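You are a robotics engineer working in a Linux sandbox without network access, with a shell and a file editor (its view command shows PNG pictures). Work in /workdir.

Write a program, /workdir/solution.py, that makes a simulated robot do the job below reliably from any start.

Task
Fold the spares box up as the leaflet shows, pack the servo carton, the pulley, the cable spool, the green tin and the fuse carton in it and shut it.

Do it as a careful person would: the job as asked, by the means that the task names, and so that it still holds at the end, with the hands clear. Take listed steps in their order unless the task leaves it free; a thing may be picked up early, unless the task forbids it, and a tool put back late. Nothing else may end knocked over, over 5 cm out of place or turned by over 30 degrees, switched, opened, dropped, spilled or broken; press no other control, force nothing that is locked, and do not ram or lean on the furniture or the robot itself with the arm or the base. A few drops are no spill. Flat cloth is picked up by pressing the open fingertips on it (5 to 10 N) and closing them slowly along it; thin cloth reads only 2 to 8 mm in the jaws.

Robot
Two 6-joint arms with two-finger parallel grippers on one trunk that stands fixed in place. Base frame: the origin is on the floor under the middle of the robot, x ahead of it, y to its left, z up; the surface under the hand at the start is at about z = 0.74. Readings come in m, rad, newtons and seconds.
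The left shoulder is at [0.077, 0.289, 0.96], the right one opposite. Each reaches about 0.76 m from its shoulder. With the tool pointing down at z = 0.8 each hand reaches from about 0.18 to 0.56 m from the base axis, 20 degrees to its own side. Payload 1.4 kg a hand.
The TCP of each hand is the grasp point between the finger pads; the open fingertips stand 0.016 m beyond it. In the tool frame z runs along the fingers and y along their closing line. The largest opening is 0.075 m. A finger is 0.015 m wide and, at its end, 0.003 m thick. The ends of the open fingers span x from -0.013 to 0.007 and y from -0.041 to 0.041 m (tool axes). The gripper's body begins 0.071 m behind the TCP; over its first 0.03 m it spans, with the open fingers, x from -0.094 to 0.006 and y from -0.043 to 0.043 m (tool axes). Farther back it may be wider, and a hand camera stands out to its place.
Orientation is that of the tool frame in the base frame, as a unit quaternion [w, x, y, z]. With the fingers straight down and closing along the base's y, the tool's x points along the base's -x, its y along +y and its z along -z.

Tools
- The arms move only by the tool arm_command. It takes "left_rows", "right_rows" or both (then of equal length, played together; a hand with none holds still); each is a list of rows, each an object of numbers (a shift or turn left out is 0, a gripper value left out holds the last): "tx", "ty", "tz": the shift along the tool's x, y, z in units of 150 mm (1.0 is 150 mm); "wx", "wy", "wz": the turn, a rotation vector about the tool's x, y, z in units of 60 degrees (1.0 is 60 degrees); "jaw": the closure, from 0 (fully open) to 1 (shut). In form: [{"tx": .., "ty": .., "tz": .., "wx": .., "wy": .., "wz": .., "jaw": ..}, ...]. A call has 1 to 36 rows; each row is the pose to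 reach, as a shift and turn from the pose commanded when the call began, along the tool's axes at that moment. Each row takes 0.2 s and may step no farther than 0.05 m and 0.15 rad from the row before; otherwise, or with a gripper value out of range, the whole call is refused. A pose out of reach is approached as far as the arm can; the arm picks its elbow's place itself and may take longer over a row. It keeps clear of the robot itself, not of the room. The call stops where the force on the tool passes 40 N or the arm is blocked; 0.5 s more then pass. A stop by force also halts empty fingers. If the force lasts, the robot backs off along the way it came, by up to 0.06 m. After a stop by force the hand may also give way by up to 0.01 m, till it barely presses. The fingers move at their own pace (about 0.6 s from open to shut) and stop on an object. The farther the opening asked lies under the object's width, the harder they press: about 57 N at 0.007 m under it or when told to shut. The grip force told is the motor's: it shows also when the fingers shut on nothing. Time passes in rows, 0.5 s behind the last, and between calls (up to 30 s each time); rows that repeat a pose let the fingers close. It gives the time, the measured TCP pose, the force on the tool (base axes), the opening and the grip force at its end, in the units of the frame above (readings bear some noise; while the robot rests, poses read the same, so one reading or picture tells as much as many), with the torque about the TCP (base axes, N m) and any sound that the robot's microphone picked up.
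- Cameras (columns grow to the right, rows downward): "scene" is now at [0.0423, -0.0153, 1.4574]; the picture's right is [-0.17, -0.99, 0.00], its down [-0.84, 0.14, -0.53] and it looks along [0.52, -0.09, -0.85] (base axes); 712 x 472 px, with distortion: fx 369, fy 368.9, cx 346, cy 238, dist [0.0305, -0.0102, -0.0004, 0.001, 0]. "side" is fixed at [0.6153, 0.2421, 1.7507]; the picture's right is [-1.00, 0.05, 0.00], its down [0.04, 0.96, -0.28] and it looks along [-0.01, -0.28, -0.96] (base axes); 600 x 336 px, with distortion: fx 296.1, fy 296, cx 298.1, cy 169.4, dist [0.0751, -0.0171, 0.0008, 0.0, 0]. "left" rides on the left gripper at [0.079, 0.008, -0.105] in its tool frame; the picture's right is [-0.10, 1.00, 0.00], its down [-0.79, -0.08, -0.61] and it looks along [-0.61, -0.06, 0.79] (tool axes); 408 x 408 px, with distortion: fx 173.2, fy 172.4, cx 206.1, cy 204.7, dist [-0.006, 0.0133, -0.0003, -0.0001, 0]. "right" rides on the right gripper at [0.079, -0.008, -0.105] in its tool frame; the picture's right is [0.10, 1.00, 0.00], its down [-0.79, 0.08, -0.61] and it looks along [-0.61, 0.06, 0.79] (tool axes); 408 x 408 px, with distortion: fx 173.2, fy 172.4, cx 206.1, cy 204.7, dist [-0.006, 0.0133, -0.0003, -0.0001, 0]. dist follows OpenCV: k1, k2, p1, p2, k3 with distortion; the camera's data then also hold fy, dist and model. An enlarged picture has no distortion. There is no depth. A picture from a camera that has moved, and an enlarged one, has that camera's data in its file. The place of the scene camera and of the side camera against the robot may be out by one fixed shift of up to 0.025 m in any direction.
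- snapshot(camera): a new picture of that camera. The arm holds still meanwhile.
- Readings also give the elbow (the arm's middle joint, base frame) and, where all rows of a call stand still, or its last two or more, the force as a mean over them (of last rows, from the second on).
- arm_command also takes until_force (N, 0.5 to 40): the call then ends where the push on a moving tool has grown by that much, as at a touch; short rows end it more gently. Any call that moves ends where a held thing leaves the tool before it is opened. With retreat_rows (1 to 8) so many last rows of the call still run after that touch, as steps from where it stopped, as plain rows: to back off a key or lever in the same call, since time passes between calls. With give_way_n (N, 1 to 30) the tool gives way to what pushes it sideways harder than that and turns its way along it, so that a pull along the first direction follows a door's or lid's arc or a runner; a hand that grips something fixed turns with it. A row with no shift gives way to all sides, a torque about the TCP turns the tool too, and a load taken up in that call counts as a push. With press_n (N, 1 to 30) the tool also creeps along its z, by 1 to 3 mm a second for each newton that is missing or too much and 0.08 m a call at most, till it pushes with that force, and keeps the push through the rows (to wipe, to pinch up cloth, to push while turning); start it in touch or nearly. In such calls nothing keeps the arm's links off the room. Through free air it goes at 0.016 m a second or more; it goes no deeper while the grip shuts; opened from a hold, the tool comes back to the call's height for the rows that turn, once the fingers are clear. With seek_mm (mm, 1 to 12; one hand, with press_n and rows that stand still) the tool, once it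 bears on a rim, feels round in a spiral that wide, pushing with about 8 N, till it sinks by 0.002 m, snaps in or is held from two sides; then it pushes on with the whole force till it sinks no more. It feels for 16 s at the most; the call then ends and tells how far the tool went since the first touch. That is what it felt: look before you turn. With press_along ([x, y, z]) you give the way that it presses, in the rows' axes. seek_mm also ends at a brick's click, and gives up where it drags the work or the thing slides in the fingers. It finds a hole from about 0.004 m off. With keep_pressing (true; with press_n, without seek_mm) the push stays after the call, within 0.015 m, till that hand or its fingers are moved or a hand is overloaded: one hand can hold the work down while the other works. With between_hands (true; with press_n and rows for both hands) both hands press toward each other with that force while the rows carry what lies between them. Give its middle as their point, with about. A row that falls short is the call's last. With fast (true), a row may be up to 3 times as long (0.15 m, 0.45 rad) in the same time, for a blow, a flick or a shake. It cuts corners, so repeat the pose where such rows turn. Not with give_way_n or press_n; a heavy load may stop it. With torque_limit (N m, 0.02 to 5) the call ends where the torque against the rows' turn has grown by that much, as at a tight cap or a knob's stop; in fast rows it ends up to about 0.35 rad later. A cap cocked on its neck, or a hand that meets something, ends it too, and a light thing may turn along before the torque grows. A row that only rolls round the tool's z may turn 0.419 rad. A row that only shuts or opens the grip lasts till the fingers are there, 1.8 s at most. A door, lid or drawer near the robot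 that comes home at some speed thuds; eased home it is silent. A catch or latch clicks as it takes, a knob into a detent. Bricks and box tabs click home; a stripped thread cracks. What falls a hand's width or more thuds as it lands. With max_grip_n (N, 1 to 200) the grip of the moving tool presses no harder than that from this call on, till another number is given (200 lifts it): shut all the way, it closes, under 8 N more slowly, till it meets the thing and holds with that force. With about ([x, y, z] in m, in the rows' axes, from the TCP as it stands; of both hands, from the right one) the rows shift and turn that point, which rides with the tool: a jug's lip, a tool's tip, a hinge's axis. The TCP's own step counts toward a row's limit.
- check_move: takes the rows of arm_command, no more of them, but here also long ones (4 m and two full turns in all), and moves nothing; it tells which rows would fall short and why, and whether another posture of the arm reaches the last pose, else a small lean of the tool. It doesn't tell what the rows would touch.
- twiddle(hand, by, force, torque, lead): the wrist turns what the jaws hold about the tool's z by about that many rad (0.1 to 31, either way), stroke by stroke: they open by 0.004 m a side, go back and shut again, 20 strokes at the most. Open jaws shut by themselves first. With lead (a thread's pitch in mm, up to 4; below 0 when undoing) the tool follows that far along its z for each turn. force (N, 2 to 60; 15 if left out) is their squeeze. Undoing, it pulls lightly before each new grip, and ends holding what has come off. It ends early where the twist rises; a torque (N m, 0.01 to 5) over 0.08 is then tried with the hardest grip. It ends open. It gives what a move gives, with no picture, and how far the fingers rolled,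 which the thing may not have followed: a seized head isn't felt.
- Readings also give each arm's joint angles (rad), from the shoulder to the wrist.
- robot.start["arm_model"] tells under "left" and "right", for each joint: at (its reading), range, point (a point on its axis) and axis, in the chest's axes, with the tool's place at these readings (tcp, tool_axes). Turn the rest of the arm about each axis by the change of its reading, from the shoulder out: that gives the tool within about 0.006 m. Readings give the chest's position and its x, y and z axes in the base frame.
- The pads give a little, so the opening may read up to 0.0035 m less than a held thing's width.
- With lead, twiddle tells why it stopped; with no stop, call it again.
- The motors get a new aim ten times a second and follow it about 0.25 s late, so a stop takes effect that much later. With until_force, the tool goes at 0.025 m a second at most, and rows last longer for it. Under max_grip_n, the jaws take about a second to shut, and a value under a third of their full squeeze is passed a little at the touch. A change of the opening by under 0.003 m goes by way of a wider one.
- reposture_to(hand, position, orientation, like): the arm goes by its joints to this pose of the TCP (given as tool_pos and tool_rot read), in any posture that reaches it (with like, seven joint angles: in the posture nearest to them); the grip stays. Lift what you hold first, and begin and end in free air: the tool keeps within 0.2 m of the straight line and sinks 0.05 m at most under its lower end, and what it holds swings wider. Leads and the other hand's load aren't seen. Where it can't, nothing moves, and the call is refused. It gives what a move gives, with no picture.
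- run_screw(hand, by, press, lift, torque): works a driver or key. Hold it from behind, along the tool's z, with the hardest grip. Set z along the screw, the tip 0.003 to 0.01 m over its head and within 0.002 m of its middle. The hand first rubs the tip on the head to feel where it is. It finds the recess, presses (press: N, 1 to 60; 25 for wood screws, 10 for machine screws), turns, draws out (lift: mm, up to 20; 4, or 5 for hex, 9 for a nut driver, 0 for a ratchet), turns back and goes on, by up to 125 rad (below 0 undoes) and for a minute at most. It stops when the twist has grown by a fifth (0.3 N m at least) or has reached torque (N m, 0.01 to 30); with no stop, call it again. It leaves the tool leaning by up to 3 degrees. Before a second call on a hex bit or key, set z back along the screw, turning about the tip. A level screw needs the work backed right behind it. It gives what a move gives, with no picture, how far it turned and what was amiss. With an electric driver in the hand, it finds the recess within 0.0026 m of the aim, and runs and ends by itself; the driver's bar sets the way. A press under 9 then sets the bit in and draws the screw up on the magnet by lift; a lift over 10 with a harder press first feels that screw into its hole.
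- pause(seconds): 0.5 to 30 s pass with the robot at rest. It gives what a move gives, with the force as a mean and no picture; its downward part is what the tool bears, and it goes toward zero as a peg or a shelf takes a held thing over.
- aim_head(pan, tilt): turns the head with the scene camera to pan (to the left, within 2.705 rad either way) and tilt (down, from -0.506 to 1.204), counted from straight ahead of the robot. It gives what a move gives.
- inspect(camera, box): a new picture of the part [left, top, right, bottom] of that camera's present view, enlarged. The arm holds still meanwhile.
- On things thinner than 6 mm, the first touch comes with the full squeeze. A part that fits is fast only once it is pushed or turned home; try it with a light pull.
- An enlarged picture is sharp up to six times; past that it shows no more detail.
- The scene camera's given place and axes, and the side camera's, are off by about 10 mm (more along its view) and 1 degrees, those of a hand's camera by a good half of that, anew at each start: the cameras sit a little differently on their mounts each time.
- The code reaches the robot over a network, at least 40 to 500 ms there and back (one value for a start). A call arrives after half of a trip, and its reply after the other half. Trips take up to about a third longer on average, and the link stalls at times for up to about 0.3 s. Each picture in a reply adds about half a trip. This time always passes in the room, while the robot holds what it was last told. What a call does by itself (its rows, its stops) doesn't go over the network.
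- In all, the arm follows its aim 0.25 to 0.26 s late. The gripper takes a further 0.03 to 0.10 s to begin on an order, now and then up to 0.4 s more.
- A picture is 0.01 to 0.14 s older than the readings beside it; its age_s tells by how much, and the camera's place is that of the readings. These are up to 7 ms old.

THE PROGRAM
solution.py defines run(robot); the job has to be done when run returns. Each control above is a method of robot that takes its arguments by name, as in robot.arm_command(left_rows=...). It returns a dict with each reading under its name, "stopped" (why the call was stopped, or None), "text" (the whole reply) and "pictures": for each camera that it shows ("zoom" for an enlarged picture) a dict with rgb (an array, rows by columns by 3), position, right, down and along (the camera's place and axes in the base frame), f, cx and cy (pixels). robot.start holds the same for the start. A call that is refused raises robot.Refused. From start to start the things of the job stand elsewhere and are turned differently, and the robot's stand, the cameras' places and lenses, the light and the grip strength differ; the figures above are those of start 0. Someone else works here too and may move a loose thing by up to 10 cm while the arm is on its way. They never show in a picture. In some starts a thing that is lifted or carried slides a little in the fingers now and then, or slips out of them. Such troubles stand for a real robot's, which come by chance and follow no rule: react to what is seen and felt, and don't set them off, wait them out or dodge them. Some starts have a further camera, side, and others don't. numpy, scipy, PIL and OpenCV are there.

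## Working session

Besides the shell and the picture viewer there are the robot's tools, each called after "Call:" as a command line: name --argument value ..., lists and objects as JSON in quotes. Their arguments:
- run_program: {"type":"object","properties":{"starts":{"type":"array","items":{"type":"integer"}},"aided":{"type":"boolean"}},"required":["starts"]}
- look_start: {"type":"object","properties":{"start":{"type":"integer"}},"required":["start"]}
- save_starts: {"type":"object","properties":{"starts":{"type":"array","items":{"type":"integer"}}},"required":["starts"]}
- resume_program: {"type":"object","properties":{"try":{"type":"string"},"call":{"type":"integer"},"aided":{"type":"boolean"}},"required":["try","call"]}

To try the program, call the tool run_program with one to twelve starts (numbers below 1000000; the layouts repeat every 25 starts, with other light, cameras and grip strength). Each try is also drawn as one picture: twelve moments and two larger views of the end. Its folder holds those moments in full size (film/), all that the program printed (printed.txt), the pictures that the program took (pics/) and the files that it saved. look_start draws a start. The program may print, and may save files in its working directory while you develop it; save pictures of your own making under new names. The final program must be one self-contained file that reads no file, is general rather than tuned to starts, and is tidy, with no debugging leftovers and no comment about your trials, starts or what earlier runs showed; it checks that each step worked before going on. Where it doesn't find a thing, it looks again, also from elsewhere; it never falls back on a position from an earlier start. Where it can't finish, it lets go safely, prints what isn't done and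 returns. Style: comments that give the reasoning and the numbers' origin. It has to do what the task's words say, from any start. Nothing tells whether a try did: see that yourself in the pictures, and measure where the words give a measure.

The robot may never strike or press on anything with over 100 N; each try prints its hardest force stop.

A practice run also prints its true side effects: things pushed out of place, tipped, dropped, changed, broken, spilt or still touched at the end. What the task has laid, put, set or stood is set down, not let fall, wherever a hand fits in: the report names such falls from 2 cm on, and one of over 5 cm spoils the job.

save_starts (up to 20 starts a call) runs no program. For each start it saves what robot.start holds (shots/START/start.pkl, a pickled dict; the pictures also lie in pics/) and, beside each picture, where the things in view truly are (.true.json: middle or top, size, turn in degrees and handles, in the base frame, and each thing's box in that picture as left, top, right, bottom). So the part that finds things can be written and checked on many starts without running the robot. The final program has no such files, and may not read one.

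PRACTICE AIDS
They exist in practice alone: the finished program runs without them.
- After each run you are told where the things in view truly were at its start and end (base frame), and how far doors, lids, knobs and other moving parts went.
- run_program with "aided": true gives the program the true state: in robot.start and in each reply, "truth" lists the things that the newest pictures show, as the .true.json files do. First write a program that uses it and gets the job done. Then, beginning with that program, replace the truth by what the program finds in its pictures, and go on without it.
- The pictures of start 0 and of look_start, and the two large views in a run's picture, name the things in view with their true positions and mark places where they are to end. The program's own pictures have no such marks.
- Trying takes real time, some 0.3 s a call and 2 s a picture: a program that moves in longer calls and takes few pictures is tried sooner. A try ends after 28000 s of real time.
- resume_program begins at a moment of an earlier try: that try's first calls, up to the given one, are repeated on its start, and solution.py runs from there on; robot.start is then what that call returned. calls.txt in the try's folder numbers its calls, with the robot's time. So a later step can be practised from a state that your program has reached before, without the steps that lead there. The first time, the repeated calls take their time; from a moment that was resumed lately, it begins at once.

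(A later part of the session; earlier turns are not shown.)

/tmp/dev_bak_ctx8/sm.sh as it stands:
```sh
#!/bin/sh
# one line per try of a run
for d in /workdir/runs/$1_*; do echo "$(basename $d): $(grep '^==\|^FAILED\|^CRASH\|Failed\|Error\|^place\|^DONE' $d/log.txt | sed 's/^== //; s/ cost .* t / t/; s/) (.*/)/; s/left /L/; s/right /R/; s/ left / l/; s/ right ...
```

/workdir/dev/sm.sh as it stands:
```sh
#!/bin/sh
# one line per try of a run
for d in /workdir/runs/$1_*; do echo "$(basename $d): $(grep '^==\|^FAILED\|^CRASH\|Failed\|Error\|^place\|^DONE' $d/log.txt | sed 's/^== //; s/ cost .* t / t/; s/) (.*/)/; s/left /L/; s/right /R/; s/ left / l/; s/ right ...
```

Call:
run_program --starts '[43,44,46,48,49,51,59,64,63,45]' --aided true

```text
start 43: the program ran to its end; ended at 10 s after 7 calls; force stops 0; side effects: none; picture: runs/072_start43/film.png
truly, at the start (base frame, m): spares box middle [0.395, -0.195, 0.741], turned -89.0 degrees; servo carton middle [0.52, 0.086, 0.757], turned 168.0 degrees; spares box inside top [0.397, -0.195, 0.743], turned -89.0 degrees; pulley middle [0.423, 0.112, 0.756], turned 168.0 degrees; cable spool middle [0.543, 0.183, 0.756], turned 168.0 degrees; green tin middle [0.448, 0.229, 0.756], turned 168.0 degrees; fuse carton middle [0.553, 0.276, 0.755], turned 168.0 degrees; spares box front wall middle [0.296, -0.197, 0.741], turned to -0.0 degrees (shut 90.0, open 0.0); spares box left front ear middle [0.292, -0.063, 0.741], turned to -0.0 degrees (shut 90.0, open 0.0); spares box wall top middle [0.27, -0.197, 0.741], turned to -0.0 degrees (shut 90.0, open 0.0); spares box inner wall middle [0.245, -0.197, 0.741], turned to 0.0 degrees (shut 90.0, open 0.0); spares box left side middle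 [0.394, -0.061, 0.741], turned to 0.0 degrees (shut 90.0, open 0.0); spares tray middle [0.493, 0.189, 0.746], turned 168.0 degrees; spares box back wall middle [0.495, -0.194, 0.741], turned to -0.0 degrees (shut 90.0, open 0.0); spares box left back ear middle [0.492, -0.06, 0.741], turned to 0.0 degrees (shut 90.0, open 0.0); spares box right front ear middle [0.295, -0.331, 0.741], turned to -0.0 degrees (shut 90.0, open 0.0)
truly, at the end (base frame, m): spares box middle [0.395, -0.195, 0.741], turned -89.0 degrees; servo carton middle [0.52, 0.086, 0.757], turned 168.0 degrees; spares box inside top [0.397, -0.195, 0.743], turned -89.0 degrees; pulley middle [0.423, 0.112, 0.756], turned 168.0 degrees; cable spool middle [0.543, 0.183, 0.756], turned 168.0 degrees; green tin middle [0.448, 0.229, 0.756], turned 168.0 degrees; fuse carton middle [0.553, 0.276, 0.755], turned 168.0 degrees; spares box right front ear middle [0.295, -0.331, 0.741], turned to -0.0 degrees (shut 90.0, open 0.0); spares box right side middle [0.397, -0.33, 0.741], turned to 0.0 degrees (shut 90.0, open 0.0); spares tray middle [0.493, 0.189, 0.746], turned 168.0 degrees; spares box inner wall middle [0.245, -0.197, 0.741], turned to 0.0 degrees (shut 90.0, open 0.0); spares box wall top middle [0.27, -0.197, 0.741], turned to -0.0 degrees (shut 90.0, open 0.0); spares box front wall middle [0.296, -0.197, 0.741], turned to -0.0 degrees (shut 90.0, open 0.0); spares box right back ear middle [0.496, -0.328, 0.741], turned to 0.0 degrees (shut 90.0, open 0.0); yellow duster middle [0.507, -0.651, 0.756]; wash dish middle [0.511, -0.649, 0.753], turned -90.0 degrees
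truly, parts that move: spares box front wall turns from 90 (shut) to 0 (open) degrees: -0 at the start, -0 to -0 on the way, -0 at the end; spares box left front ear turns from 90 (shut) to 0 (open) degrees: -0 at the start, -0 to -0 on the way, -0 at the end; spares box wall top turns from 90 (shut) to 0 (open) degrees: -0 at the start, -0 to -0 on the way, -0 at the end; spares box inner wall turns from 90 (shut) to 0 (open) degrees: 0 at the start, 0 to 0 on the way, 0 at the end; spares box left side turns from 90 (shut) to 0 (open) degrees: 0 at the start, 0 to 0 on the way, 0 at the end; spares box back wall turns from 90 (shut) to 0 (open) degrees: -0 at the start, -0 to -0 on the way, -0 at the end; spares box left back ear turns from 90 (shut) to 0 (open) degrees: 0 at the start, 0 to 0 on the way, 0 at the end; spares box right front ear turns from 90 (shut) to 0 (open) degrees: -0 at the start, -0 to -0 on the way, -0 at the end

start 44: the program did not end by itself; ended at 197 s after 79 calls; force stops 0; side effects: none; picture: runs/072_start44/film.png
truly, at the start (base frame, m): spares box middle [0.32, -0.228, 0.741], turned -123.0 degrees; servo carton middle [0.458, -0.008, 0.757], turned 67.0 degrees; spares box inside top [0.322, -0.229, 0.743], turned -123.0 degrees; pulley middle [0.501, 0.082, 0.756], turned 67.0 degrees; cable spool middle [0.549, -0.049, 0.756], turned 67.0 degrees; green tin middle [0.612, 0.035, 0.756], turned 67.0 degrees; fuse carton middle [0.638, -0.076, 0.755], turned 67.0 degrees; spares box back wall middle [0.404, -0.282, 0.741], turned to -0.0 degrees (shut 90.0, open 0.0); spares box front wall middle [0.237, -0.174, 0.741], turned to -0.0 degrees (shut 90.0, open 0.0); spares box wall top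 middle [0.216, -0.159, 0.741], turned to -0.0 degrees (shut 90.0, open 0.0); spares box left side middle [0.394, -0.116, 0.741], turned to 0.0 degrees (shut 90.0, open 0.0); spares box right side middle [0.247, -0.34, 0.741], turned to 0.0 degrees (shut 90.0, open 0.0); spares box inner wall middle [0.194, -0.146, 0.741], turned to 0.0 degrees (shut 90.0, open 0.0); spares box left back ear middle [0.476, -0.17, 0.741], turned to 0.0 degrees (shut 90.0, open 0.0); spares box right back ear middle [0.33, -0.394, 0.741], turned to 0.0 degrees (shut 90.0, open 0.0); spares box left front ear middle [0.308, -0.06, 0.741], turned to -0.0 degrees (shut 90.0, open 0.0)
truly, at the end (base frame, m): spares box middle [0.313, -0.25, 0.741], turned -122.0 degrees; servo carton middle [0.458, -0.008, 0.757], turned 67.0 degrees; spares box inside top [0.314, -0.251, 0.743], turned -122.0 degrees; pulley middle [0.501, 0.082, 0.756], turned 67.0 degrees; cable spool middle [0.549, -0.049, 0.756], turned 67.0 degrees; green tin middle [0.612, 0.035, 0.756], turned 67.0 degrees; fuse carton middle [0.638, -0.076, 0.755], turned 67.0 degrees; spares box left side middle [0.374, -0.153, 0.764], turned to 82.0 degrees (shut 90.0, open 0.0); spares box left back ear middle [0.457, -0.205, 0.764], turned to -0.2 degrees (shut 90.0, open 0.0); spares box left front ear middle [0.288, -0.099, 0.764], turned to -0.2 degrees (shut 90.0, open 0.0); spares box front wall middle [0.229, -0.197, 0.742], turned to 0.2 degrees (shut 90.0, open 0.0); spares box back wall middle [0.397, -0.303, 0.742], turned to 0.0 degrees (shut 90.0, open 0.0); spares box wall top middle [0.207, -0.183, 0.742], turned to -0.0 degrees (shut 90.0, open 0.0); spares box inner wall middle [0.185, -0.17, 0.742], turned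 to -0.0 degrees (shut 90.0, open 0.0); spares box left lid wing middle [0.545, -0.249, 0.742], turned to 0.1 degrees (shut 90.0, open 0.0); spares box lid middle [0.477, -0.353, 0.742], turned to -0.0 degrees (shut 90.0, open 0.0)
truly, parts that move: spares box back wall turns from 90 (shut) to 0 (open) degrees: -0 at the start, -0 to 0.1 on the way, 0 at the end; spares box front wall turns from 90 (shut) to 0 (open) degrees: -0 at the start, -0 to 0.4 on the way, 0.2 at the end; spares box wall top turns from 90 (shut) to 0 (open) degrees: -0 at the start, -0 to -0 on the way, -0 at the end; spares box left side turns from 90 (shut) to 0 (open) degrees: 0 at the start, 0 to 137.8 on the way, 82 at the end; spares box right side turns from 90 (shut) to 0 (open) degrees: 0 at the start, 0 to 0.2 on the way, 0.2 at the end; spares box inner wall turns from 90 (shut) to 0 (open) degrees: 0 at the start, 0 to 0 on the way, -0 at the end; spares box left back ear turns from 90 (shut) to 0 (open) degrees: 0 at the start, -7 to 0.1 on the way, -0.2 at the end; spares box right back ear turns from 90 (shut) to 0 (open) degrees: 0 at the start, 0 to 0 on the way, 0 at the end

start 46: the program did not end by itself; ended at 224 s after 89 calls; force stops 0; side effects: none; picture: runs/072_start46/film.png
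truly, at the start (base frame, m): spares box middle [0.27, -0.206, 0.741], turned -168.0 degrees; servo carton middle [0.623, 0.125, 0.757], turned -41.0 degrees; spares box inside top [0.271, -0.208, 0.743], turned -168.0 degrees; pulley middle [0.695, 0.056, 0.756], turned -41.0 degrees; cable spool middle [0.555, 0.051, 0.756], turned -41.0 degrees; green tin middle [0.616, -0.035, 0.756], turned -41.0 degrees; fuse carton middle [0.502, -0.026, 0.755], turned -41.0 degrees; spares box left side middle [0.401, -0.177, 0.741], turned to 0.0 degrees (shut 90.0, open 0.0); spares box back wall middle [0.292, -0.303, 0.741], turned to -0.0 degrees (shut 90.0, open 0.0); spares box left back ear middle [0.422, -0.274, 0.741], turned to 0.0 degrees (shut 90.0, open 0.0); spares box front wall middle [0.249, -0.109, 0.741], turned to -0.0 degrees (shut 90.0, open 0.0); spares box left front ear middle [0.379, -0.078, 0.741], turned to -0.0 degrees (shut 90.0, open 0.0); spares box wall top middle [0.243, -0.084, 0.741], turned to -0.0 degrees (shut 90.0, open 0.0); spares box inner wall middle [0.238, -0.059, 0.741], turned to 0.0 degrees (shut 90.0, open 0.0); spares box lid middle [0.312, -0.395, 0.741], turned to 0.0 degrees (shut 90.0, open 0.0); spares box right side middle [0.139, -0.235, 0.741], turned to 0.0 degrees (shut 90.0, open 0.0)
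truly, at the end (base frame, m): spares box middle [0.247, -0.346, 0.741], turned -170.0 degrees; servo carton middle [0.623, 0.125, 0.757], turned -41.0 degrees; spares box inside top [0.247, -0.347, 0.743], turned -170.0 degrees; pulley middle [0.695, 0.056, 0.756], turned -41.0 degrees; cable spool middle [0.555, 0.051, 0.756], turned -41.0 degrees; green tin middle [0.616, -0.035, 0.756], turned -41.0 degrees; fuse carton middle [0.502, -0.026, 0.755], turned -41.0 degrees; spares box left side middle [0.36, -0.325, 0.764], turned to 80.5 degrees (shut 90.0, open 0.0); spares box left back ear middle [0.379, -0.422, 0.764], turned to -1.3 degrees (shut 90.0, open 0.0); spares box left front ear middle [0.342, -0.225, 0.764], turned to -1.2 degrees (shut 90.0, open 0.0); spares box back wall middle [0.265, -0.443, 0.742], turned to 0.0 degrees (shut 90.0, open 0.0); spares box front wall middle [0.229, -0.248, 0.742], turned to 0.2 degrees (shut 90.0, open 0.0); spares box wall top middle [0.224, -0.223, 0.742], turned to -0.0 degrees (shut 90.0, open 0.0); spares box inner wall middle [0.219, -0.198, 0.742], turned to -0.0 degrees (shut 90.0, open 0.0); spares box left lid wing middle [0.405, -0.516, 0.742], turned to 0.1 degrees (shut 90.0, open 0.0); spares box lid middle [0.282, -0.536, 0.742], turned to -0.0 degrees (shut 90.0, open 0.0)
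truly, parts that move: spares box left side turns from 90 (shut) to 0 (open) degrees: 0 at the start, 0 to 135.4 on the way, 80.5 at the end; spares box back wall turns from 90 (shut) to 0 (open) degrees: -0 at the start, -0 to 0.1 on the way, 0 at the end; spares box left back ear turns from 90 (shut) to 0 (open) degrees: 0 at the start, -2.1 to 0.5 on the way, -1.3 at the end; spares box front wall turns from 90 (shut) to 0 (open) degrees: -0 at the start, -0 to 0.5 on the way, 0.2 at the end; spares box left front ear turns from 90 (shut) to 0 (open) degrees: -0 at the start, -2.1 to 0.3 on the way, -1.2 at the end; spares box wall top turns from 90 (shut) to 0 (open) degrees: -0 at the start, -0 to -0 on the way, -0 at the end; spares box inner wall turns from 90 (shut) to 0 (open) degrees: 0 at the start, 0 to 0 on the way, -0 at the end; spares box lid turns from 90 (shut) to 0 (open) degrees: 0 at the start, -0.1 to 0 on the way, -0 at the end

start 48: the program did not end by itself; ended at 205 s after 81 calls; force stops 0; side effects: none; picture: runs/072_start48/film.png
truly, at the start (base frame, m): spares box middle [0.245, -0.237, 0.741], turned -137.0 degrees; servo carton middle [0.552, -0.017, 0.757], turned 151.0 degrees; spares box inside top [0.246, -0.239, 0.743], turned -137.0 degrees; pulley middle [0.467, 0.036, 0.756], turned 151.0 degrees; cable spool middle [0.602, 0.069, 0.756], turned 151.0 degrees; green tin middle [0.526, 0.141, 0.756], turned 151.0 degrees; fuse carton middle [0.639, 0.155, 0.755], turned 151.0 degrees; spares box left side middle [0.343, -0.146, 0.741], turned to 0.0 degrees (shut 90.0, open 0.0); spares box left front ear middle [0.274, -0.072, 0.741], turned to -0.0 degrees (shut 90.0, open 0.0); spares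 box front wall middle [0.177, -0.164, 0.741], turned to -0.0 degrees (shut 90.0, open 0.0); spares box left back ear middle [0.41, -0.219, 0.741], turned to 0.0 degrees (shut 90.0, open 0.0); spares box wall top middle [0.16, -0.145, 0.741], turned to -0.0 degrees (shut 90.0, open 0.0); spares box back wall middle [0.312, -0.31, 0.741], turned to -0.0 degrees (shut 90.0, open 0.0); spares box inner wall middle [0.142, -0.127, 0.741], turned to 0.0 degrees (shut 90.0, open 0.0); spares box left lid wing middle [0.469, -0.297, 0.741], turned to 0.0 degrees (shut 90.0, open 0.0); spares box right side middle [0.146, -0.328, 0.741], turned to 0.0 degrees (shut 90.0, open 0.0)
truly, at the end (base frame, m): spares box middle [0.233, -0.251, 0.742], turned -137.0 degrees; servo carton middle [0.552, -0.017, 0.757], turned 151.0 degrees; spares box inside top [0.234, -0.253, 0.743], turned -137.0 degrees; pulley middle [0.467, 0.036, 0.756], turned 151.0 degrees; cable spool middle [0.602, 0.069, 0.756], turned 151.0 degrees; green tin middle [0.526, 0.141, 0.756], turned 151.0 degrees; fuse carton middle [0.639, 0.155, 0.755], turned 151.0 degrees; spares box left side middle [0.317, -0.173, 0.764], turned to 82.3 degrees (shut 90.0, open 0.0); spares box left back ear middle [0.384, -0.245, 0.764], turned to -0.0 degrees (shut 90.0, open 0.0); spares box left front ear middle [0.247, -0.099, 0.764], turned to -0.0 degrees (shut 90.0, open 0.0); spares box back wall middle [0.301, -0.324, 0.742], turned to -0.0 degrees (shut 90.0, open 0.0); spares box front wall middle [0.165, -0.179, 0.742], turned to 0.2 degrees (shut 90.0, open 0.0); spares box wall top middle [0.147, -0.16, 0.742], turned to -0.0 degrees (shut 90.0, open 0.0); spares box inner wall middle [0.13, -0.142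, 0.742], turned to -0.0 degrees (shut 90.0, open 0.0); spares box left lid wing middle [0.458, -0.309, 0.742], turned to 0.1 degrees (shut 90.0, open 0.0); spares box lid middle [0.366, -0.392, 0.741], turned to 0.0 degrees (shut 90.0, open 0.0)
truly, parts that move: spares box left side turns from 90 (shut) to 0 (open) degrees: 0 at the start, 0 to 138.3 on the way, 82.3 at the end; spares box left front ear turns from 90 (shut) to 0 (open) degrees: -0 at the start, -8 to -0 on the way, -0 at the end; spares box front wall turns from 90 (shut) to 0 (open) degrees: -0 at the start, -0 to 0.6 on the way, 0.2 at the end; spares box left back ear turns from 90 (shut) to 0 (open) degrees: 0 at the start, -8 to 0.1 on the way, -0 at the end; spares box wall top turns from 90 (shut) to 0 (open) degrees: -0 at the start, -0 to -0 on the way, -0 at the end; spares box back wall turns from 90 (shut) to 0 (open) degrees: -0 at the start, -0 to 0.2 on the way, -0 at the end; spares box inner wall turns from 90 (shut) to 0 (open) degrees: 0 at the start, 0 to 0 on the way, -0 at the end; spares box left lid wing turns from 90 (shut) to 0 (open) degrees: 0 at the start, 0 to 0.1 on the way, 0.1 at the end

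start 49: the program ran to its end; ended at 2086 s after 728 calls; force stops 3, the hardest at 40 N; side effects: none; picture: runs/072_start49/film.png
truly, at the start (base frame, m): spares box middle [0.363, -0.142, 0.741], turned -175.0 degrees; servo carton middle [0.675, 0.04, 0.757], turned -154.0 degrees; spares box inside top [0.363, -0.144, 0.743], turned -175.0 degrees; pulley middle [0.582, 0.001, 0.756], turned -154.0 degrees; cable spool middle [0.632, 0.131, 0.756], turned -154.0 degrees; green tin middle [0.53, 0.109, 0.756], turned -154.0 degrees; fuse carton middle [0.583, 0.21, 0.755], turned -154.0 degrees; spares box back wall middle [0.372, -0.241, 0.741], turned to -0.0 degrees (shut 90.0, open 0.0); spares box right side middle [0.229, -0.154, 0.741], turned to 0.0 degrees (shut 90.0, open 0.0); spares box front wall middle [0.354, -0.043, 0.741], turned to -0.0 degrees (shut 90.0, open 0.0); spares box right back ear middle [0.238, -0.252, 0.741], turned to 0.0 degrees (shut 90.0, open 0.0); spares box left side middle [0.497, -0.13, 0.741], turned to 0.0 degrees (shut 90.0, open 0.0); spares box wall top middle [0.352, -0.017, 0.741], turned to -0.0 degrees (shut 90.0, open 0.0); spares box left back ear middle [0.505, -0.228, 0.741], turned to 0.0 degrees (shut 90.0, open 0.0); spares box lid middle [0.38, -0.334, 0.741], turned to 0.0 degrees (shut 90.0, open 0.0); spares box right front ear middle [0.221, -0.052, 0.741], turned to -0.0 degrees (shut 90.0, open 0.0)
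truly, at the end (base frame, m): spares box middle [0.328, -0.215, 0.741], turned -176.0 degrees; servo carton middle [0.293, -0.252, 0.756], turned 110.0 degrees; spares box inside top [0.328, -0.217, 0.743], turned -176.0 degrees; pulley middle [0.367, -0.248, 0.755], turned 5.0 degrees; cable spool middle [0.26, -0.193, 0.755], turned -68.0 degrees; green tin middle [0.33, -0.184, 0.755], turned -69.0 degrees; fuse carton middle [0.39, -0.184, 0.754], turned -147.0 degrees; spares box right back ear middle [0.246, -0.294, 0.764], turned to 89.4 degrees (shut 90.0, open 0.0); yellow duster middle [0.111, -0.607, 0.756]; wash dish middle [0.114, -0.608, 0.753], turned -135.0 degrees; spares box back wall middle [0.333, -0.293, 0.764], turned to 87.2 degrees (shut 90.0, open 0.0); spares box right lid wing middle [0.223, -0.226, 0.769], turned to 95.3 degrees (shut 90.0, open 0.0); spares box lid middle [0.328, -0.222, 0.786], turned to 93.2 degrees (shut 90.0, open 0.0); spares box right side middle [0.216, -0.222, 0.764], turned to 89.7 degrees (shut 90.0, open 0.0); spares box left back ear middle [0.418, -0.283, 0.764], turned to 89.4 degrees (shut 90.0, open 0.0); red cloth middle [0.271, -0.765, 0.754]
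truly, parts that move: spares box back wall turns from 90 (shut) to 0 (open) degrees: -0 at the start, -0.2 to 90.7 on the way, 87.2 at the end; spares box right side turns from 90 (shut) to 0 (open) degrees: 0 at the start, 0 to 138.4 on the way, 89.7 at the end; spares box front wall turns from 90 (shut) to 0 (open) degrees: -0 at the start, -6.7 to 94.2 on the way, 89.3 at the end; spares box right back ear turns from 90 (shut) to 0 (open) degrees: 0 at the start, -8.2 to 160.8 on the way, 89.4 at the end; spares box left side turns from 90 (shut) to 0 (open) degrees: 0 at the start, 0 to 136.3 on the way, 89.9 at the end; spares box wall top turns from 90 (shut) to 0 (open) degrees: -0 at the start, -0 to 98.2 on the way, 90.7 at the end; spares box left back ear turns from 90 (shut) to 0 (open) degrees: 0 at the start, -3.8 to 157.3 on the way, 89.4 at the end; spares box lid turns from 90 (shut) to 0 (open) degrees: 0 at the start, -0.7 to 93.2 on the way, 93.2 at the end

start 51: the program ran to its end; ended at 1827 s after 673 calls; force stops 1, the hardest at 40 N; side effects: none; picture: runs/072_start51/film.png
truly, at the start (base frame, m): spares box middle [0.28, -0.199, 0.741], turned -141.0 degrees; servo carton middle [0.673, 0.009, 0.757], turned -145.0 degrees; spares box inside top [0.281, -0.2, 0.743], turned -141.0 degrees; pulley middle [0.588, -0.044, 0.756], turned -145.0 degrees; cable spool middle [0.617, 0.092, 0.756], turned -145.0 degrees; green tin middle [0.519, 0.054, 0.756], turned -145.0 degrees; fuse carton middle [0.555, 0.162, 0.755], turned -145.0 degrees; spares box left side middle [0.385, -0.115, 0.741], turned to 0.0 degrees (shut 90.0, open 0.0); spares box left back ear middle [0.446, -0.193, 0.741], turned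 to 0.0 degrees (shut 90.0, open 0.0); spares box back wall middle [0.342, -0.277, 0.741], turned to -0.0 degrees (shut 90.0, open 0.0); spares box left front ear middle [0.321, -0.036, 0.741], turned to -0.0 degrees (shut 90.0, open 0.0); spares box front wall middle [0.218, -0.122, 0.741], turned to -0.0 degrees (shut 90.0, open 0.0); spares box wall top middle [0.202, -0.101, 0.741], turned to -0.0 degrees (shut 90.0, open 0.0); spares box left lid wing middle [0.499, -0.275, 0.741], turned to 0.0 degrees (shut 90.0, open 0.0); spares box lid middle [0.4, -0.35, 0.741], turned to 0.0 degrees (shut 90.0, open 0.0); spares box inner wall middle [0.186, -0.082, 0.741], turned to 0.0 degrees (shut 90.0, open 0.0)
truly, at the end (base frame, m): spares box middle [0.4, -0.214, 0.741], turned 163.0 degrees; servo carton middle [0.359, -0.231, 0.756], turned -153.0 degrees; spares box inside top [0.399, -0.215, 0.743], turned 163.0 degrees; pulley middle [0.426, -0.256, 0.755], turned 156.0 degrees; cable spool middle [0.348, -0.162, 0.755], turned -43.0 degrees; green tin middle [0.411, -0.187, 0.755], turned -24.0 degrees; fuse carton middle [0.47, -0.203, 0.754], turned -153.0 degrees; spares box right back ear middle [0.296, -0.258, 0.764], turned to 89.4 degrees (shut 90.0, open 0.0); spares box back wall middle [0.377, -0.288, 0.764], turned to 87.4 degrees (shut 90.0, open 0.0); spares box left back ear middle [0.461, -0.309, 0.764], turned to 89.4 degrees (shut 90.0, open 0.0); spares box lid middle [0.398, -0.22, 0.783], turned to 95.2 degrees (shut 90.0, open 0.0); spares box right lid wing middle [0.298, -0.187, 0.766], turned to 95.4 degrees (shut 90.0, open 0.0); yellow duster middle [0.04, -0.677, 0.756]; spares box right side middle [0.293, -0.181, 0.764],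 turned to 89.7 degrees (shut 90.0, open 0.0); wash dish middle [0.044, -0.679, 0.753], turned -135.0 degrees; box leaflet middle [0.615, -0.516, 0.873], turned -141.0 degrees
truly, parts that move: spares box left side turns from 90 (shut) to 0 (open) degrees: 0 at the start, 0 to 135.9 on the way, 89.8 at the end; spares box left back ear turns from 90 (shut) to 0 (open) degrees: 0 at the start, -3 to 157.5 on the way, 89.4 at the end; spares box back wall turns from 90 (shut) to 0 (open) degrees: -0 at the start, -0.1 to 90.6 on the way, 87.4 at the end; spares box left front ear turns from 90 (shut) to 0 (open) degrees: -0 at the start, -3 to 142 on the way, 89.6 at the end; spares box front wall turns from 90 (shut) to 0 (open) degrees: -0 at the start, -0.2 to 93.4 on the way, 89.4 at the end; spares box wall top turns from 90 (shut) to 0 (open) degrees: -0 at the start, -0 to 98 on the way, 86.1 at the end; spares box left lid wing turns from 90 (shut) to 0 (open) degrees: 0 at the start, 0 to 160 on the way, 95.3 at the end; spares box lid turns from 90 (shut) to 0 (open) degrees: 0 at the start, -0.4 to 95.2 on the way, 95.2 at the end

start 59: the program did not end by itself; ended at 186 s after 79 calls; force stops 0; side effects: none; picture: runs/072_start59/film.png
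truly, at the start (base frame, m): spares box middle [0.461, -0.186, 0.741], turned -117.0 degrees; servo carton middle [0.34, 0.212, 0.757], turned 73.0 degrees; spares box inside top [0.462, -0.187, 0.743], turned -117.0 degrees; pulley middle [0.374, 0.306, 0.756], turned 73.0 degrees; cable spool middle [0.434, 0.181, 0.756], turned 73.0 degrees; green tin middle [0.489, 0.27, 0.756], turned 73.0 degrees; fuse carton middle [0.526, 0.162, 0.755], turned 73.0 degrees; spares tray middle [0.445, 0.23, 0.746], turned 73.0 degrees; spares box inner wall middle [0.326, -0.119, 0.741], turned to 0.0 degrees (shut 90.0, open 0.0); spares box wall top middle [0.349, -0.13, 0.741], turned to -0.0 degrees (shut 90.0, open 0.0); spares box front wall middle [0.372, -0.142, 0.741], turned to -0.0 degrees (shut 90.0, open 0.0); spares box left front ear middle [0.429, -0.021, 0.741], turned to -0.0 degrees (shut 90.0, open 0.0); spares box right front ear middle [0.31, -0.26, 0.741], turned to -0.0 degrees (shut 90.0, open 0.0); spares box left side middle [0.521, -0.066, 0.741], turned to 0.0 degrees (shut 90.0, open 0.0); spares box right side middle [0.4, -0.306, 0.741], turned to 0.0 degrees (shut 90.0, open 0.0); spares box back wall middle [0.549, -0.23, 0.741], turned to -0.0 degrees (shut 90.0, open 0.0)
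truly, at the end (base frame, m): spares box middle [0.465, -0.181, 0.741], turned -117.0 degrees; servo carton middle [0.34, 0.212, 0.757], turned 73.0 degrees; spares box inside top [0.466, -0.181, 0.743], turned -117.0 degrees; pulley middle [0.374, 0.306, 0.756], turned 73.0 degrees; cable spool middle [0.434, 0.181, 0.756], turned 73.0 degrees; green tin middle [0.489, 0.27, 0.756], turned 73.0 degrees; fuse carton middle [0.526, 0.162, 0.755], turned 73.0 degrees; spares box right side middle [0.413, -0.283, 0.764], turned to 81.6 degrees (shut 90.0, open 0.0); spares box right back ear middle [0.501, -0.328, 0.764], turned to -0.5 degrees (shut 90.0, open 0.0); spares box right front ear middle [0.322, -0.237, 0.764], turned to -0.5 degrees (shut 90.0, open 0.0); spares box back wall middle [0.553, -0.226, 0.742], turned to 0.0 degrees (shut 90.0, open 0.0); spares box front wall middle [0.376, -0.136, 0.742], turned to 0.2 degrees (shut 90.0, open 0.0); spares box wall top middle [0.353, -0.124, 0.742], turned to -0.0 degrees (shut 90.0, open 0.0); spares box inner wall middle [0.331, -0.112, 0.742], turned to -0.0 degrees (shut 90.0, open 0.0); spares box right lid wing middle [0.583, -0.38, 0.742], turned to 0.1 degrees (shut 90.0, open 0.0); spares box lid middle [0.637, -0.268, 0.742], turned to -0.0 degrees (shut 90.0, open 0.0)
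truly, parts that move: spares box inner wall turns from 90 (shut) to 0 (open) degrees: 0 at the start, 0 to 0 on the way, -0 at the end; spares box wall top turns from 90 (shut) to 0 (open) degrees: -0 at the start, -0 to -0 on the way, -0 at the end; spares box front wall turns from 90 (shut) to 0 (open) degrees: -0 at the start, -0 to 0.3 on the way, 0.2 at the end; spares box left front ear turns from 90 (shut) to 0 (open) degrees: -0 at the start, -0 to -0 on the way, -0 at the end; spares box right front ear turns from 90 (shut) to 0 (open) degrees: -0 at the start, -5.8 to -0 on the way, -0.5 at the end; spares box left side turns from 90 (shut) to 0 (open) degrees: 0 at the start, 0 to 0 on the way, 0 at the end; spares box right side turns from 90 (shut) to 0 (open) degrees: 0 at the start, 0 to 137.2 on the way, 81.6 at the end; spares box back wall turns from 90 (shut) to 0 (open) degrees: -0 at the start, -0 to 0.2 on the way, 0 at the end

start 64: the program did not end by itself; ended at 201 s after 79 calls; force stops 0; side effects: none; picture: runs/072_start64/film.png
truly, at the start (base frame, m): spares box middle [0.351, -0.124, 0.741], turned -125.0 degrees; servo carton middle [0.572, 0.196, 0.757], turned -137.0 degrees; spares box inside top [0.352, -0.125, 0.743], turned -125.0 degrees; pulley middle [0.495, 0.132, 0.756], turned -137.0 degrees; cable spool middle [0.506, 0.271, 0.756], turned -137.0 degrees; green tin middle [0.414, 0.22, 0.756], turned -137.0 degrees; fuse carton middle [0.436, 0.332, 0.755], turned -137.0 degrees; spares tray middle [0.473, 0.233, 0.746], turned -137.0 degrees; spares box front wall middle [0.27, -0.067, 0.741], turned to -0.0 degrees (shut 90.0, open 0.0); spares box wall top middle [0.249, -0.052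, 0.741], turned to -0.0 degrees (shut 90.0, open 0.0); spares box left front ear middle [0.345, 0.044, 0.741], turned to -0.0 degrees (shut 90.0, open 0.0); spares box inner wall middle [0.228, -0.037, 0.741], turned to 0.0 degrees (shut 90.0, open 0.0); spares box right front ear middle [0.19, -0.175, 0.741], turned to -0.0 degrees (shut 90.0, open 0.0); spares box left side middle [0.428, -0.015, 0.741], turned to 0.0 degrees (shut 90.0, open 0.0); spares box right side middle [0.273, -0.233, 0.741], turned to 0.0 degrees (shut 90.0, open 0.0); spares box back wall middle [0.432, -0.181, 0.741], turned to -0.0 degrees (shut 90.0, open 0.0)
truly, at the end (base frame, m): spares box middle [0.364, -0.106, 0.741], turned -127.0 degrees; servo carton middle [0.572, 0.196, 0.757], turned -137.0 degrees; spares box inside top [0.365, -0.107, 0.743], turned -127.0 degrees; pulley middle [0.495, 0.132, 0.756], turned -137.0 degrees; cable spool middle [0.506, 0.271, 0.756], turned -137.0 degrees; green tin middle [0.414, 0.22, 0.756], turned -137.0 degrees; fuse carton middle [0.436, 0.332, 0.755], turned -137.0 degrees; spares box right side middle [0.295, -0.197, 0.764], turned to 82.4 degrees (shut 90.0, open 0.0); spares box right back ear middle [0.374, -0.257, 0.764], turned to -0.2 degrees (shut 90.0, open 0.0); spares box right front ear middle [0.214, -0.136, 0.764], turned to -0.2 degrees (shut 90.0, open 0.0); spares box back wall middle [0.443, -0.165, 0.742], turned to 0.0 degrees (shut 90.0, open 0.0); spares box front wall middle [0.284, -0.046, 0.742], turned to 0.0 degrees (shut 90.0, open 0.0); spares box wall top middle [0.264, -0.031, 0.742], turned to -0.0 degrees (shut 90.0, open 0.0); spares box inner wall middle [0.243, -0.015, 0.742], turned to -0.0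 degrees (shut 90.0, open 0.0); spares box right lid wing middle [0.446, -0.323, 0.742], turned to 0.1 degrees (shut 90.0, open 0.0); spares box lid middle [0.519, -0.222, 0.742], turned to -0.0 degrees (shut 90.0, open 0.0)
truly, parts that move: spares box front wall turns from 90 (shut) to 0 (open) degrees: -0 at the start, -0 to 0.3 on the way, 0 at the end; spares box wall top turns from 90 (shut) to 0 (open) degrees: -0 at the start, -0 to -0 on the way, -0 at the end; spares box left front ear turns from 90 (shut) to 0 (open) degrees: -0 at the start, -0 to -0 on the way, -0 at the end; spares box inner wall turns from 90 (shut) to 0 (open) degrees: 0 at the start, 0 to 0 on the way, -0 at the end; spares box right front ear turns from 90 (shut) to 0 (open) degrees: -0 at the start, -8.1 to -0 on the way, -0.2 at the end; spares box left side turns from 90 (shut) to 0 (open) degrees: 0 at the start, 0 to 0 on the way, 0 at the end; spares box right side turns from 90 (shut) to 0 (open) degrees: 0 at the start, 0 to 138.3 on the way, 82.4 at the end; spares box back wall turns from 90 (shut) to 0 (open) degrees: -0 at the start, -0 to 0.1 on the way, 0 at the end

start 63: the program ran to its end; ended at 2061 s after 775 calls; force stops 2, the hardest at 40 N; side effects: none; picture: runs/072_start63/film.png
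truly, at the start (base frame, m): spares box middle [0.272, -0.216, 0.741], turned -134.0 degrees; servo carton middle [0.666, 0.081, 0.757], turned -114.0 degrees; spares box inside top [0.273, -0.217, 0.743], turned -134.0 degrees; pulley middle [0.62, -0.009, 0.756], turned -114.0 degrees; cable spool middle [0.575, 0.123, 0.756], turned -114.0 degrees; green tin middle [0.511, 0.04, 0.756], turned -114.0 degrees; fuse carton middle [0.486, 0.152, 0.755], turned -114.0 degrees; spares box left side middle [0.365, -0.119, 0.741], turned to 0.0 degrees (shut 90.0, open 0.0); spares box left back ear middle [0.436, -0.188, 0.741], turned to 0.0 degrees (shut 90.0, open 0.0); spares box back wall middle [0.344, -0.285, 0.741], turned to -0.0 degrees (shut 90.0, open 0.0); spares box left front ear middle [0.292, -0.049, 0.741], turned to -0.0 degrees (shut 90.0, open 0.0); spares box front wall middle [0.201, -0.147, 0.741], turned to -0.0 degrees (shut 90.0, open 0.0); spares box left lid wing middle [0.499, -0.263, 0.741], turned to 0.0 degrees (shut 90.0, open 0.0); spares box wall top middle [0.182, -0.129, 0.741], turned to -0.0 degrees (shut 90.0, open 0.0); spares box lid middle [0.411, -0.35, 0.741], turned to 0.0 degrees (shut 90.0, open 0.0); spares box inner wall middle [0.164, -0.112, 0.741], turned to 0.0 degrees (shut 90.0, open 0.0)
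truly, at the end (base frame, m): spares box middle [0.337, -0.26, 0.741], turned -7.0 degrees; servo carton middle [0.382, -0.229, 0.756], turned -172.0 degrees; spares box inside top [0.338, -0.258, 0.743], turned -7.0 degrees; pulley middle [0.307, -0.222, 0.755], turned 143.0 degrees; cable spool middle [0.399, -0.298, 0.755], turned 73.0 degrees; green tin middle [0.333, -0.29, 0.755], turned 49.0 degrees; fuse carton middle [0.27, -0.279, 0.754], turned -52.0 degrees; spares box wall top middle [0.329, -0.333, 0.787], turned to 84.8 degrees (shut 90.0, open 0.0); spares box left front ear middle [0.246, -0.323, 0.764], turned to 89.6 degrees (shut 90.0, open 0.0); spares box front wall middle [0.328, -0.336, 0.764], turned to 89.4 degrees (shut 90.0, open 0.0); spares box inner wall middle [0.329, -0.329, 0.765], turned to 94.2 degrees (shut 90.0, open 0.0); spares box lid flap middle [0.33, -0.325, 0.764], turned to 85.3 degrees (shut 90.0, open 0.0); spares box left side middle [0.227, -0.246, 0.764], turned to 89.6 degrees (shut 90.0, open 0.0); spares box lid middle [0.338, -0.253, 0.784], turned to 94.3 degrees (shut 90.0, open 0.0); spares box left lid wing middle [0.233, -0.242, 0.767], turned to 92.4 degrees (shut 90.0, open 0.0); yellow duster middle [0.04, -0.677, 0.756]
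truly, parts that move: spares box left side turns from 90 (shut) to 0 (open) degrees: 0 at the start, 0 to 136.5 on the way, 89.6 at the end; spares box left back ear turns from 90 (shut) to 0 (open) degrees: 0 at the start, -4.2 to 154 on the way, 89.4 at the end; spares box back wall turns from 90 (shut) to 0 (open) degrees: -0 at the start, -1.1 to 90.6 on the way, 87.3 at the end; spares box left front ear turns from 90 (shut) to 0 (open) degrees: -0 at the start, -4.2 to 134.4 on the way, 89.6 at the end; spares box front wall turns from 90 (shut) to 0 (open) degrees: -0 at the start, -2.9 to 93.6 on the way, 89.4 at the end; spares box left lid wing turns from 90 (shut) to 0 (open) degrees: 0 at the start, 0 to 156.5 on the way, 92.4 at the end; spares box wall top turns from 90 (shut) to 0 (open) degrees: -0 at the start, -0 to 98.4 on the way, 84.8 at the end; spares box lid turns from 90 (shut) to 0 (open) degrees: 0 at the start, -0.6 to 95.2 on the way, 94.3 at the end

start 45: the program ran to its end; ended at 2089 s after 926 calls; force stops 2, the hardest at 40 N; side effects: none; picture: runs/072_start45/film.png
truly, at the start (base frame, m): spares box middle [0.328, -0.139, 0.741], turned -125.0 degrees; servo carton middle [0.602, -0.025, 0.757], turned 127.0 degrees; spares box inside top [0.329, -0.14, 0.743], turned -125.0 degrees; pulley middle [0.546, 0.058, 0.756], turned 127.0 degrees; cable spool middle [0.683, 0.033, 0.756], turned 127.0 degrees; green tin middle [0.643, 0.13, 0.756], turned 127.0 degrees; fuse carton middle [0.752, 0.096, 0.755], turned 127.0 degrees; spares box back wall middle [0.408, -0.196, 0.741], turned to -0.0 degrees (shut 90.0, open 0.0); spares box left front ear middle [0.323, 0.029, 0.741], turned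 to -0.0 degrees (shut 90.0, open 0.0); spares box right side middle [0.25, -0.248, 0.741], turned to 0.0 degrees (shut 90.0, open 0.0); spares box right back ear middle [0.33, -0.305, 0.741], turned to 0.0 degrees (shut 90.0, open 0.0); spares box front wall middle [0.247, -0.081, 0.741], turned to -0.0 degrees (shut 90.0, open 0.0); spares box lid middle [0.485, -0.251, 0.741], turned to 0.0 degrees (shut 90.0, open 0.0); spares box left side middle [0.406, -0.03, 0.741], turned to 0.0 degrees (shut 90.0, open 0.0); spares box wall top middle [0.226, -0.066, 0.741], turned to -0.0 degrees (shut 90.0, open 0.0); spares box left back ear middle [0.486, -0.087, 0.741], turned to 0.0 degrees (shut 90.0, open 0.0)
truly, at the end (base frame, m): spares box middle [0.351, -0.072, 0.741], turned 178.0 degrees; servo carton middle [0.311, -0.104, 0.756], turned -107.0 degrees; spares box inside top [0.351, -0.073, 0.743], turned 178.0 degrees; pulley middle [0.386, -0.113, 0.755], turned -94.0 degrees; cable spool middle [0.283, -0.039, 0.755], turned -131.0 degrees; green tin middle [0.353, -0.041, 0.755], turned 153.0 degrees; fuse carton middle [0.416, -0.045, 0.754], turned 103.0 degrees; yellow duster middle [0.111, -0.607, 0.756]; wash dish middle [0.114, -0.608, 0.753], turned -135.0 degrees; spares box right front ear middle [0.271, 0.005, 0.764], turned to 89.6 degrees (shut 90.0, open 0.0); spares box wall top middle [0.354, 0.002, 0.787], turned to 89.0 degrees (shut 90.0, open 0.0); spares box front wall middle [0.354, 0.005, 0.764], turned to 89.3 degrees (shut 90.0, open 0.0); spares box inner wall middle [0.354, -0.002, 0.765], turned to 90.1 degrees (shut 90.0, open 0.0); red cloth middle [0.271, -0.765, 0.754]; wash dish middle [0.271, -0.765, 0.753], turned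 -135.0 degrees; spares box lid flap middle [0.349, -0.135, 0.93], turned to -33.3 degrees (shut 90.0, open 0.0)
truly, parts that move: spares box back wall turns from 90 (shut) to 0 (open) degrees: -0 at the start, -0.1 to 90.6 on the way, 74.6 at the end; spares box left front ear turns from 90 (shut) to 0 (open) degrees: -0 at the start, -1.9 to 142.2 on the way, 89.6 at the end; spares box right side turns from 90 (shut) to 0 (open) degrees: 0 at the start, 0 to 134.1 on the way, 89.3 at the end; spares box right back ear turns from 90 (shut) to 0 (open) degrees: 0 at the start, -0.1 to 158.6 on the way, 89.3 at the end; spares box front wall turns from 90 (shut) to 0 (open) degrees: -0 at the start, -0.3 to 94.4 on the way, 89.3 at the end; spares box lid turns from 90 (shut) to 0 (open) degrees: 0 at the start, -0.5 to 93.4 on the way, 56.6 at the end; spares box left side turns from 90 (shut) to 0 (open) degrees: 0 at the start, 0 to 135.3 on the way, 89.5 at the end; spares box wall top turns from 90 (shut) to 0 (open) degrees: -0 at the start, -0 to 98.2 on the way, 89 at the end
```

```bash
cd /workdir/dev; ./sm.sh 072 44 | cut -c1-900; for s in 44 59; do tail -3 ../runs/072_start$s/log.txt | cut -c1-150; tail -5 ../runs/072_start$s/printed.txt | cut -c1-200; done; cat ../runs/072_start43/log.txt | cut -c1-200; free -g; nproc
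```

```text
072_start43: CRASH Traceback (most recent call last):|    raise Failed(why)|<run_path>.Failed: the blank is not in view|
072_start44: Lside R21 t102|
072_start45: Lside R16 t80|place (400 -140 -140)|Rside r22 t228|Rback ear r16 t348|place (440 -220 40)|Lfront ear R19 t487|Lback ear R15 t527|place (360 -260 0)|Rfront ear r20 t627|top R22 t665|place (360 -100 -160)|front L19 t772|place (320 -140 -160)|back R23 t907|flap R23 t941|Rwing r17 t1014|place (320 -260 -40)|Lwing R18 t1136|floor R23 t1217|place (320 -180 -180)|draw L19 (-180 0) 0|fuse carton L10 t1324|cable spool R11 t1365|green tin L13 t1400|servo carton R20 t1434|pulley R20 t1466|draw L20 (175 0) 0|lid R21 t1543|VARIANT 23|FAILED TEST l=72 bw=91 lbe=90|lid R19 t1613|FAILED the lid does not stay shut lf=-22 l=5|lid R19 t1696|FAILED the lid does not stay shut lf=-24 box|lid R19 t1776|FAILED the lid does not stay shut rlw=95 llw|place (360 -60 -180)|lid R19 t1908|FAILED the lid does not stay shut lf=-32 box|lid R19 t1997|FAILED the lid does not stay shut |CRASH Traceback (most re
072_start46: place (263 -360 -167)|Lside R17 t116|
072_start48: Lside R3 t98|
072_start49: place (321 -160 -175)|Lside R17 t130|place (400 -140 -140)|Rside r23 t284|FAILED the Rside would not fold box (469 -10|place (400 -140 -140)|Rside r20 t565|Rback ear r20 t630|Lfront ear l18 t699|FAILED the Lfront ear jammed |Lfront ear l16 t762|Lback ear R15 t813|place (360 -220 140)|Rfront ear L20 t914|place (360 -300 20)|top R20 t996|place (400 -100 -140)|front L17 t1108|back R24 t1234|place (320 -140 -160)|Rwing r23 t1308|flap R22 t1393|place (400 -300 0)|Lwing R20 t1504|floor R23 t1596|place (320 -220 -180)|draw L22 (-85 -85) 0|fuse carton R11 t1722|cable spool R16 t1772|green tin R20 t1811|servo carton R20 t1849|pulley R25 t1884|draw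 L22 (80 85) 0|lid R17 t1966|VARIANT 26|DONE|
072_start51: place (298 -227 -144)|Lside R16 t117|place (400 -300 140)|Rside r24 t275|place (440 -220 40)|Lfront ear R19 t435|Lback ear R15 t476|Rback ear L15 t535|place (360 -260 140)|Rfront ear L20 t641|top R18 t676|place (360 -220 140)|front L16 t834|back R19 t948|place (320 -140 -160)|Rwing r24 t1014|flap R24 t1121|place (320 -340 -20)|Lwing R20 t1223|floor R22 t1322|place (400 -260 160)|draw L22 (-78 -45) 0|cable spool R16 t1442|servo carton R17 t1483|fuse carton R20 t1521|green tin R17 t1559|pulley R24 t1597|draw L22 (70 50) 0|place (400 -220 160)|lid R20 t1713|VARIANT 24|DONE|
072_start59: Rside r20 t89|
072_start63: Lside R12 t97|place (400 -220 160)|Rside r20 t249|Rfront ear L20 t373|place (360 -180 -140)|Rback ear r20 t493|Lfront ear l19 t540|FAILED the Lfront ear jammed |Lback ear R17 t596|Lfront ear l15 t650|place (320 -340 0)|top R19 t744|place (360 -220 140)|front L16 t847|back R19 t965|place (320 -140 -160)|Rwing r20 t1034|flap R19 t1122|place (320 -300 -20)|Lwing R19 t1238|floor R21 t1333|place (360 -180 -180)|place (320 -340 -80)|draw L18 (-156 -90) 0|fuse carton R21 t1440|cable spool R21 t1476|green tin R15 t1511|servo carton R22 t1548|pulley R25 t1587|draw L20 (150 85) 0|place (360 -300 -20)|lid L21 t1711|VARIANT 25|FAILED TEST bw=91 l=71|lid L19 t1779|FAILED the lid does not stay shut lf=45 l=54|lid L17 t1881|FAILED a hand was stopped at the lid lf=95 b|place (320 -260 0)|lid L16 t2000|DONE|
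072_start64: Rside r14 t88|
   box [ 318.2 -246.1] -121.1
  rest 81 ls=82 lbe=-0 lfe=-0 box (313 -250 741 -122 0)
saved left_side after call 79
   box [ 473.9 -170.4] -115.9
  rest 81 rs=82 rbe=-0 rfe=-0 box (465 -181 741 -117 0)
saved right_side after call 79
miss [1.4 1.9 2.  2. ]
CRASH Traceback (most recent call last):
  File "solution.py", line 3101, in run
    try: f(robot)
  File "solution.py", line 3113, in run
    j.look_round();keep('cal',j)
  File "solution.py", line 2132, in look_round
    raise Failed(why)
<run_path>.Failed: the blank is not in view

               total        used        free      shared  buff/cache   available
Mem:               3           0           3           0           0           3
Swap:              0           0           0
2
```

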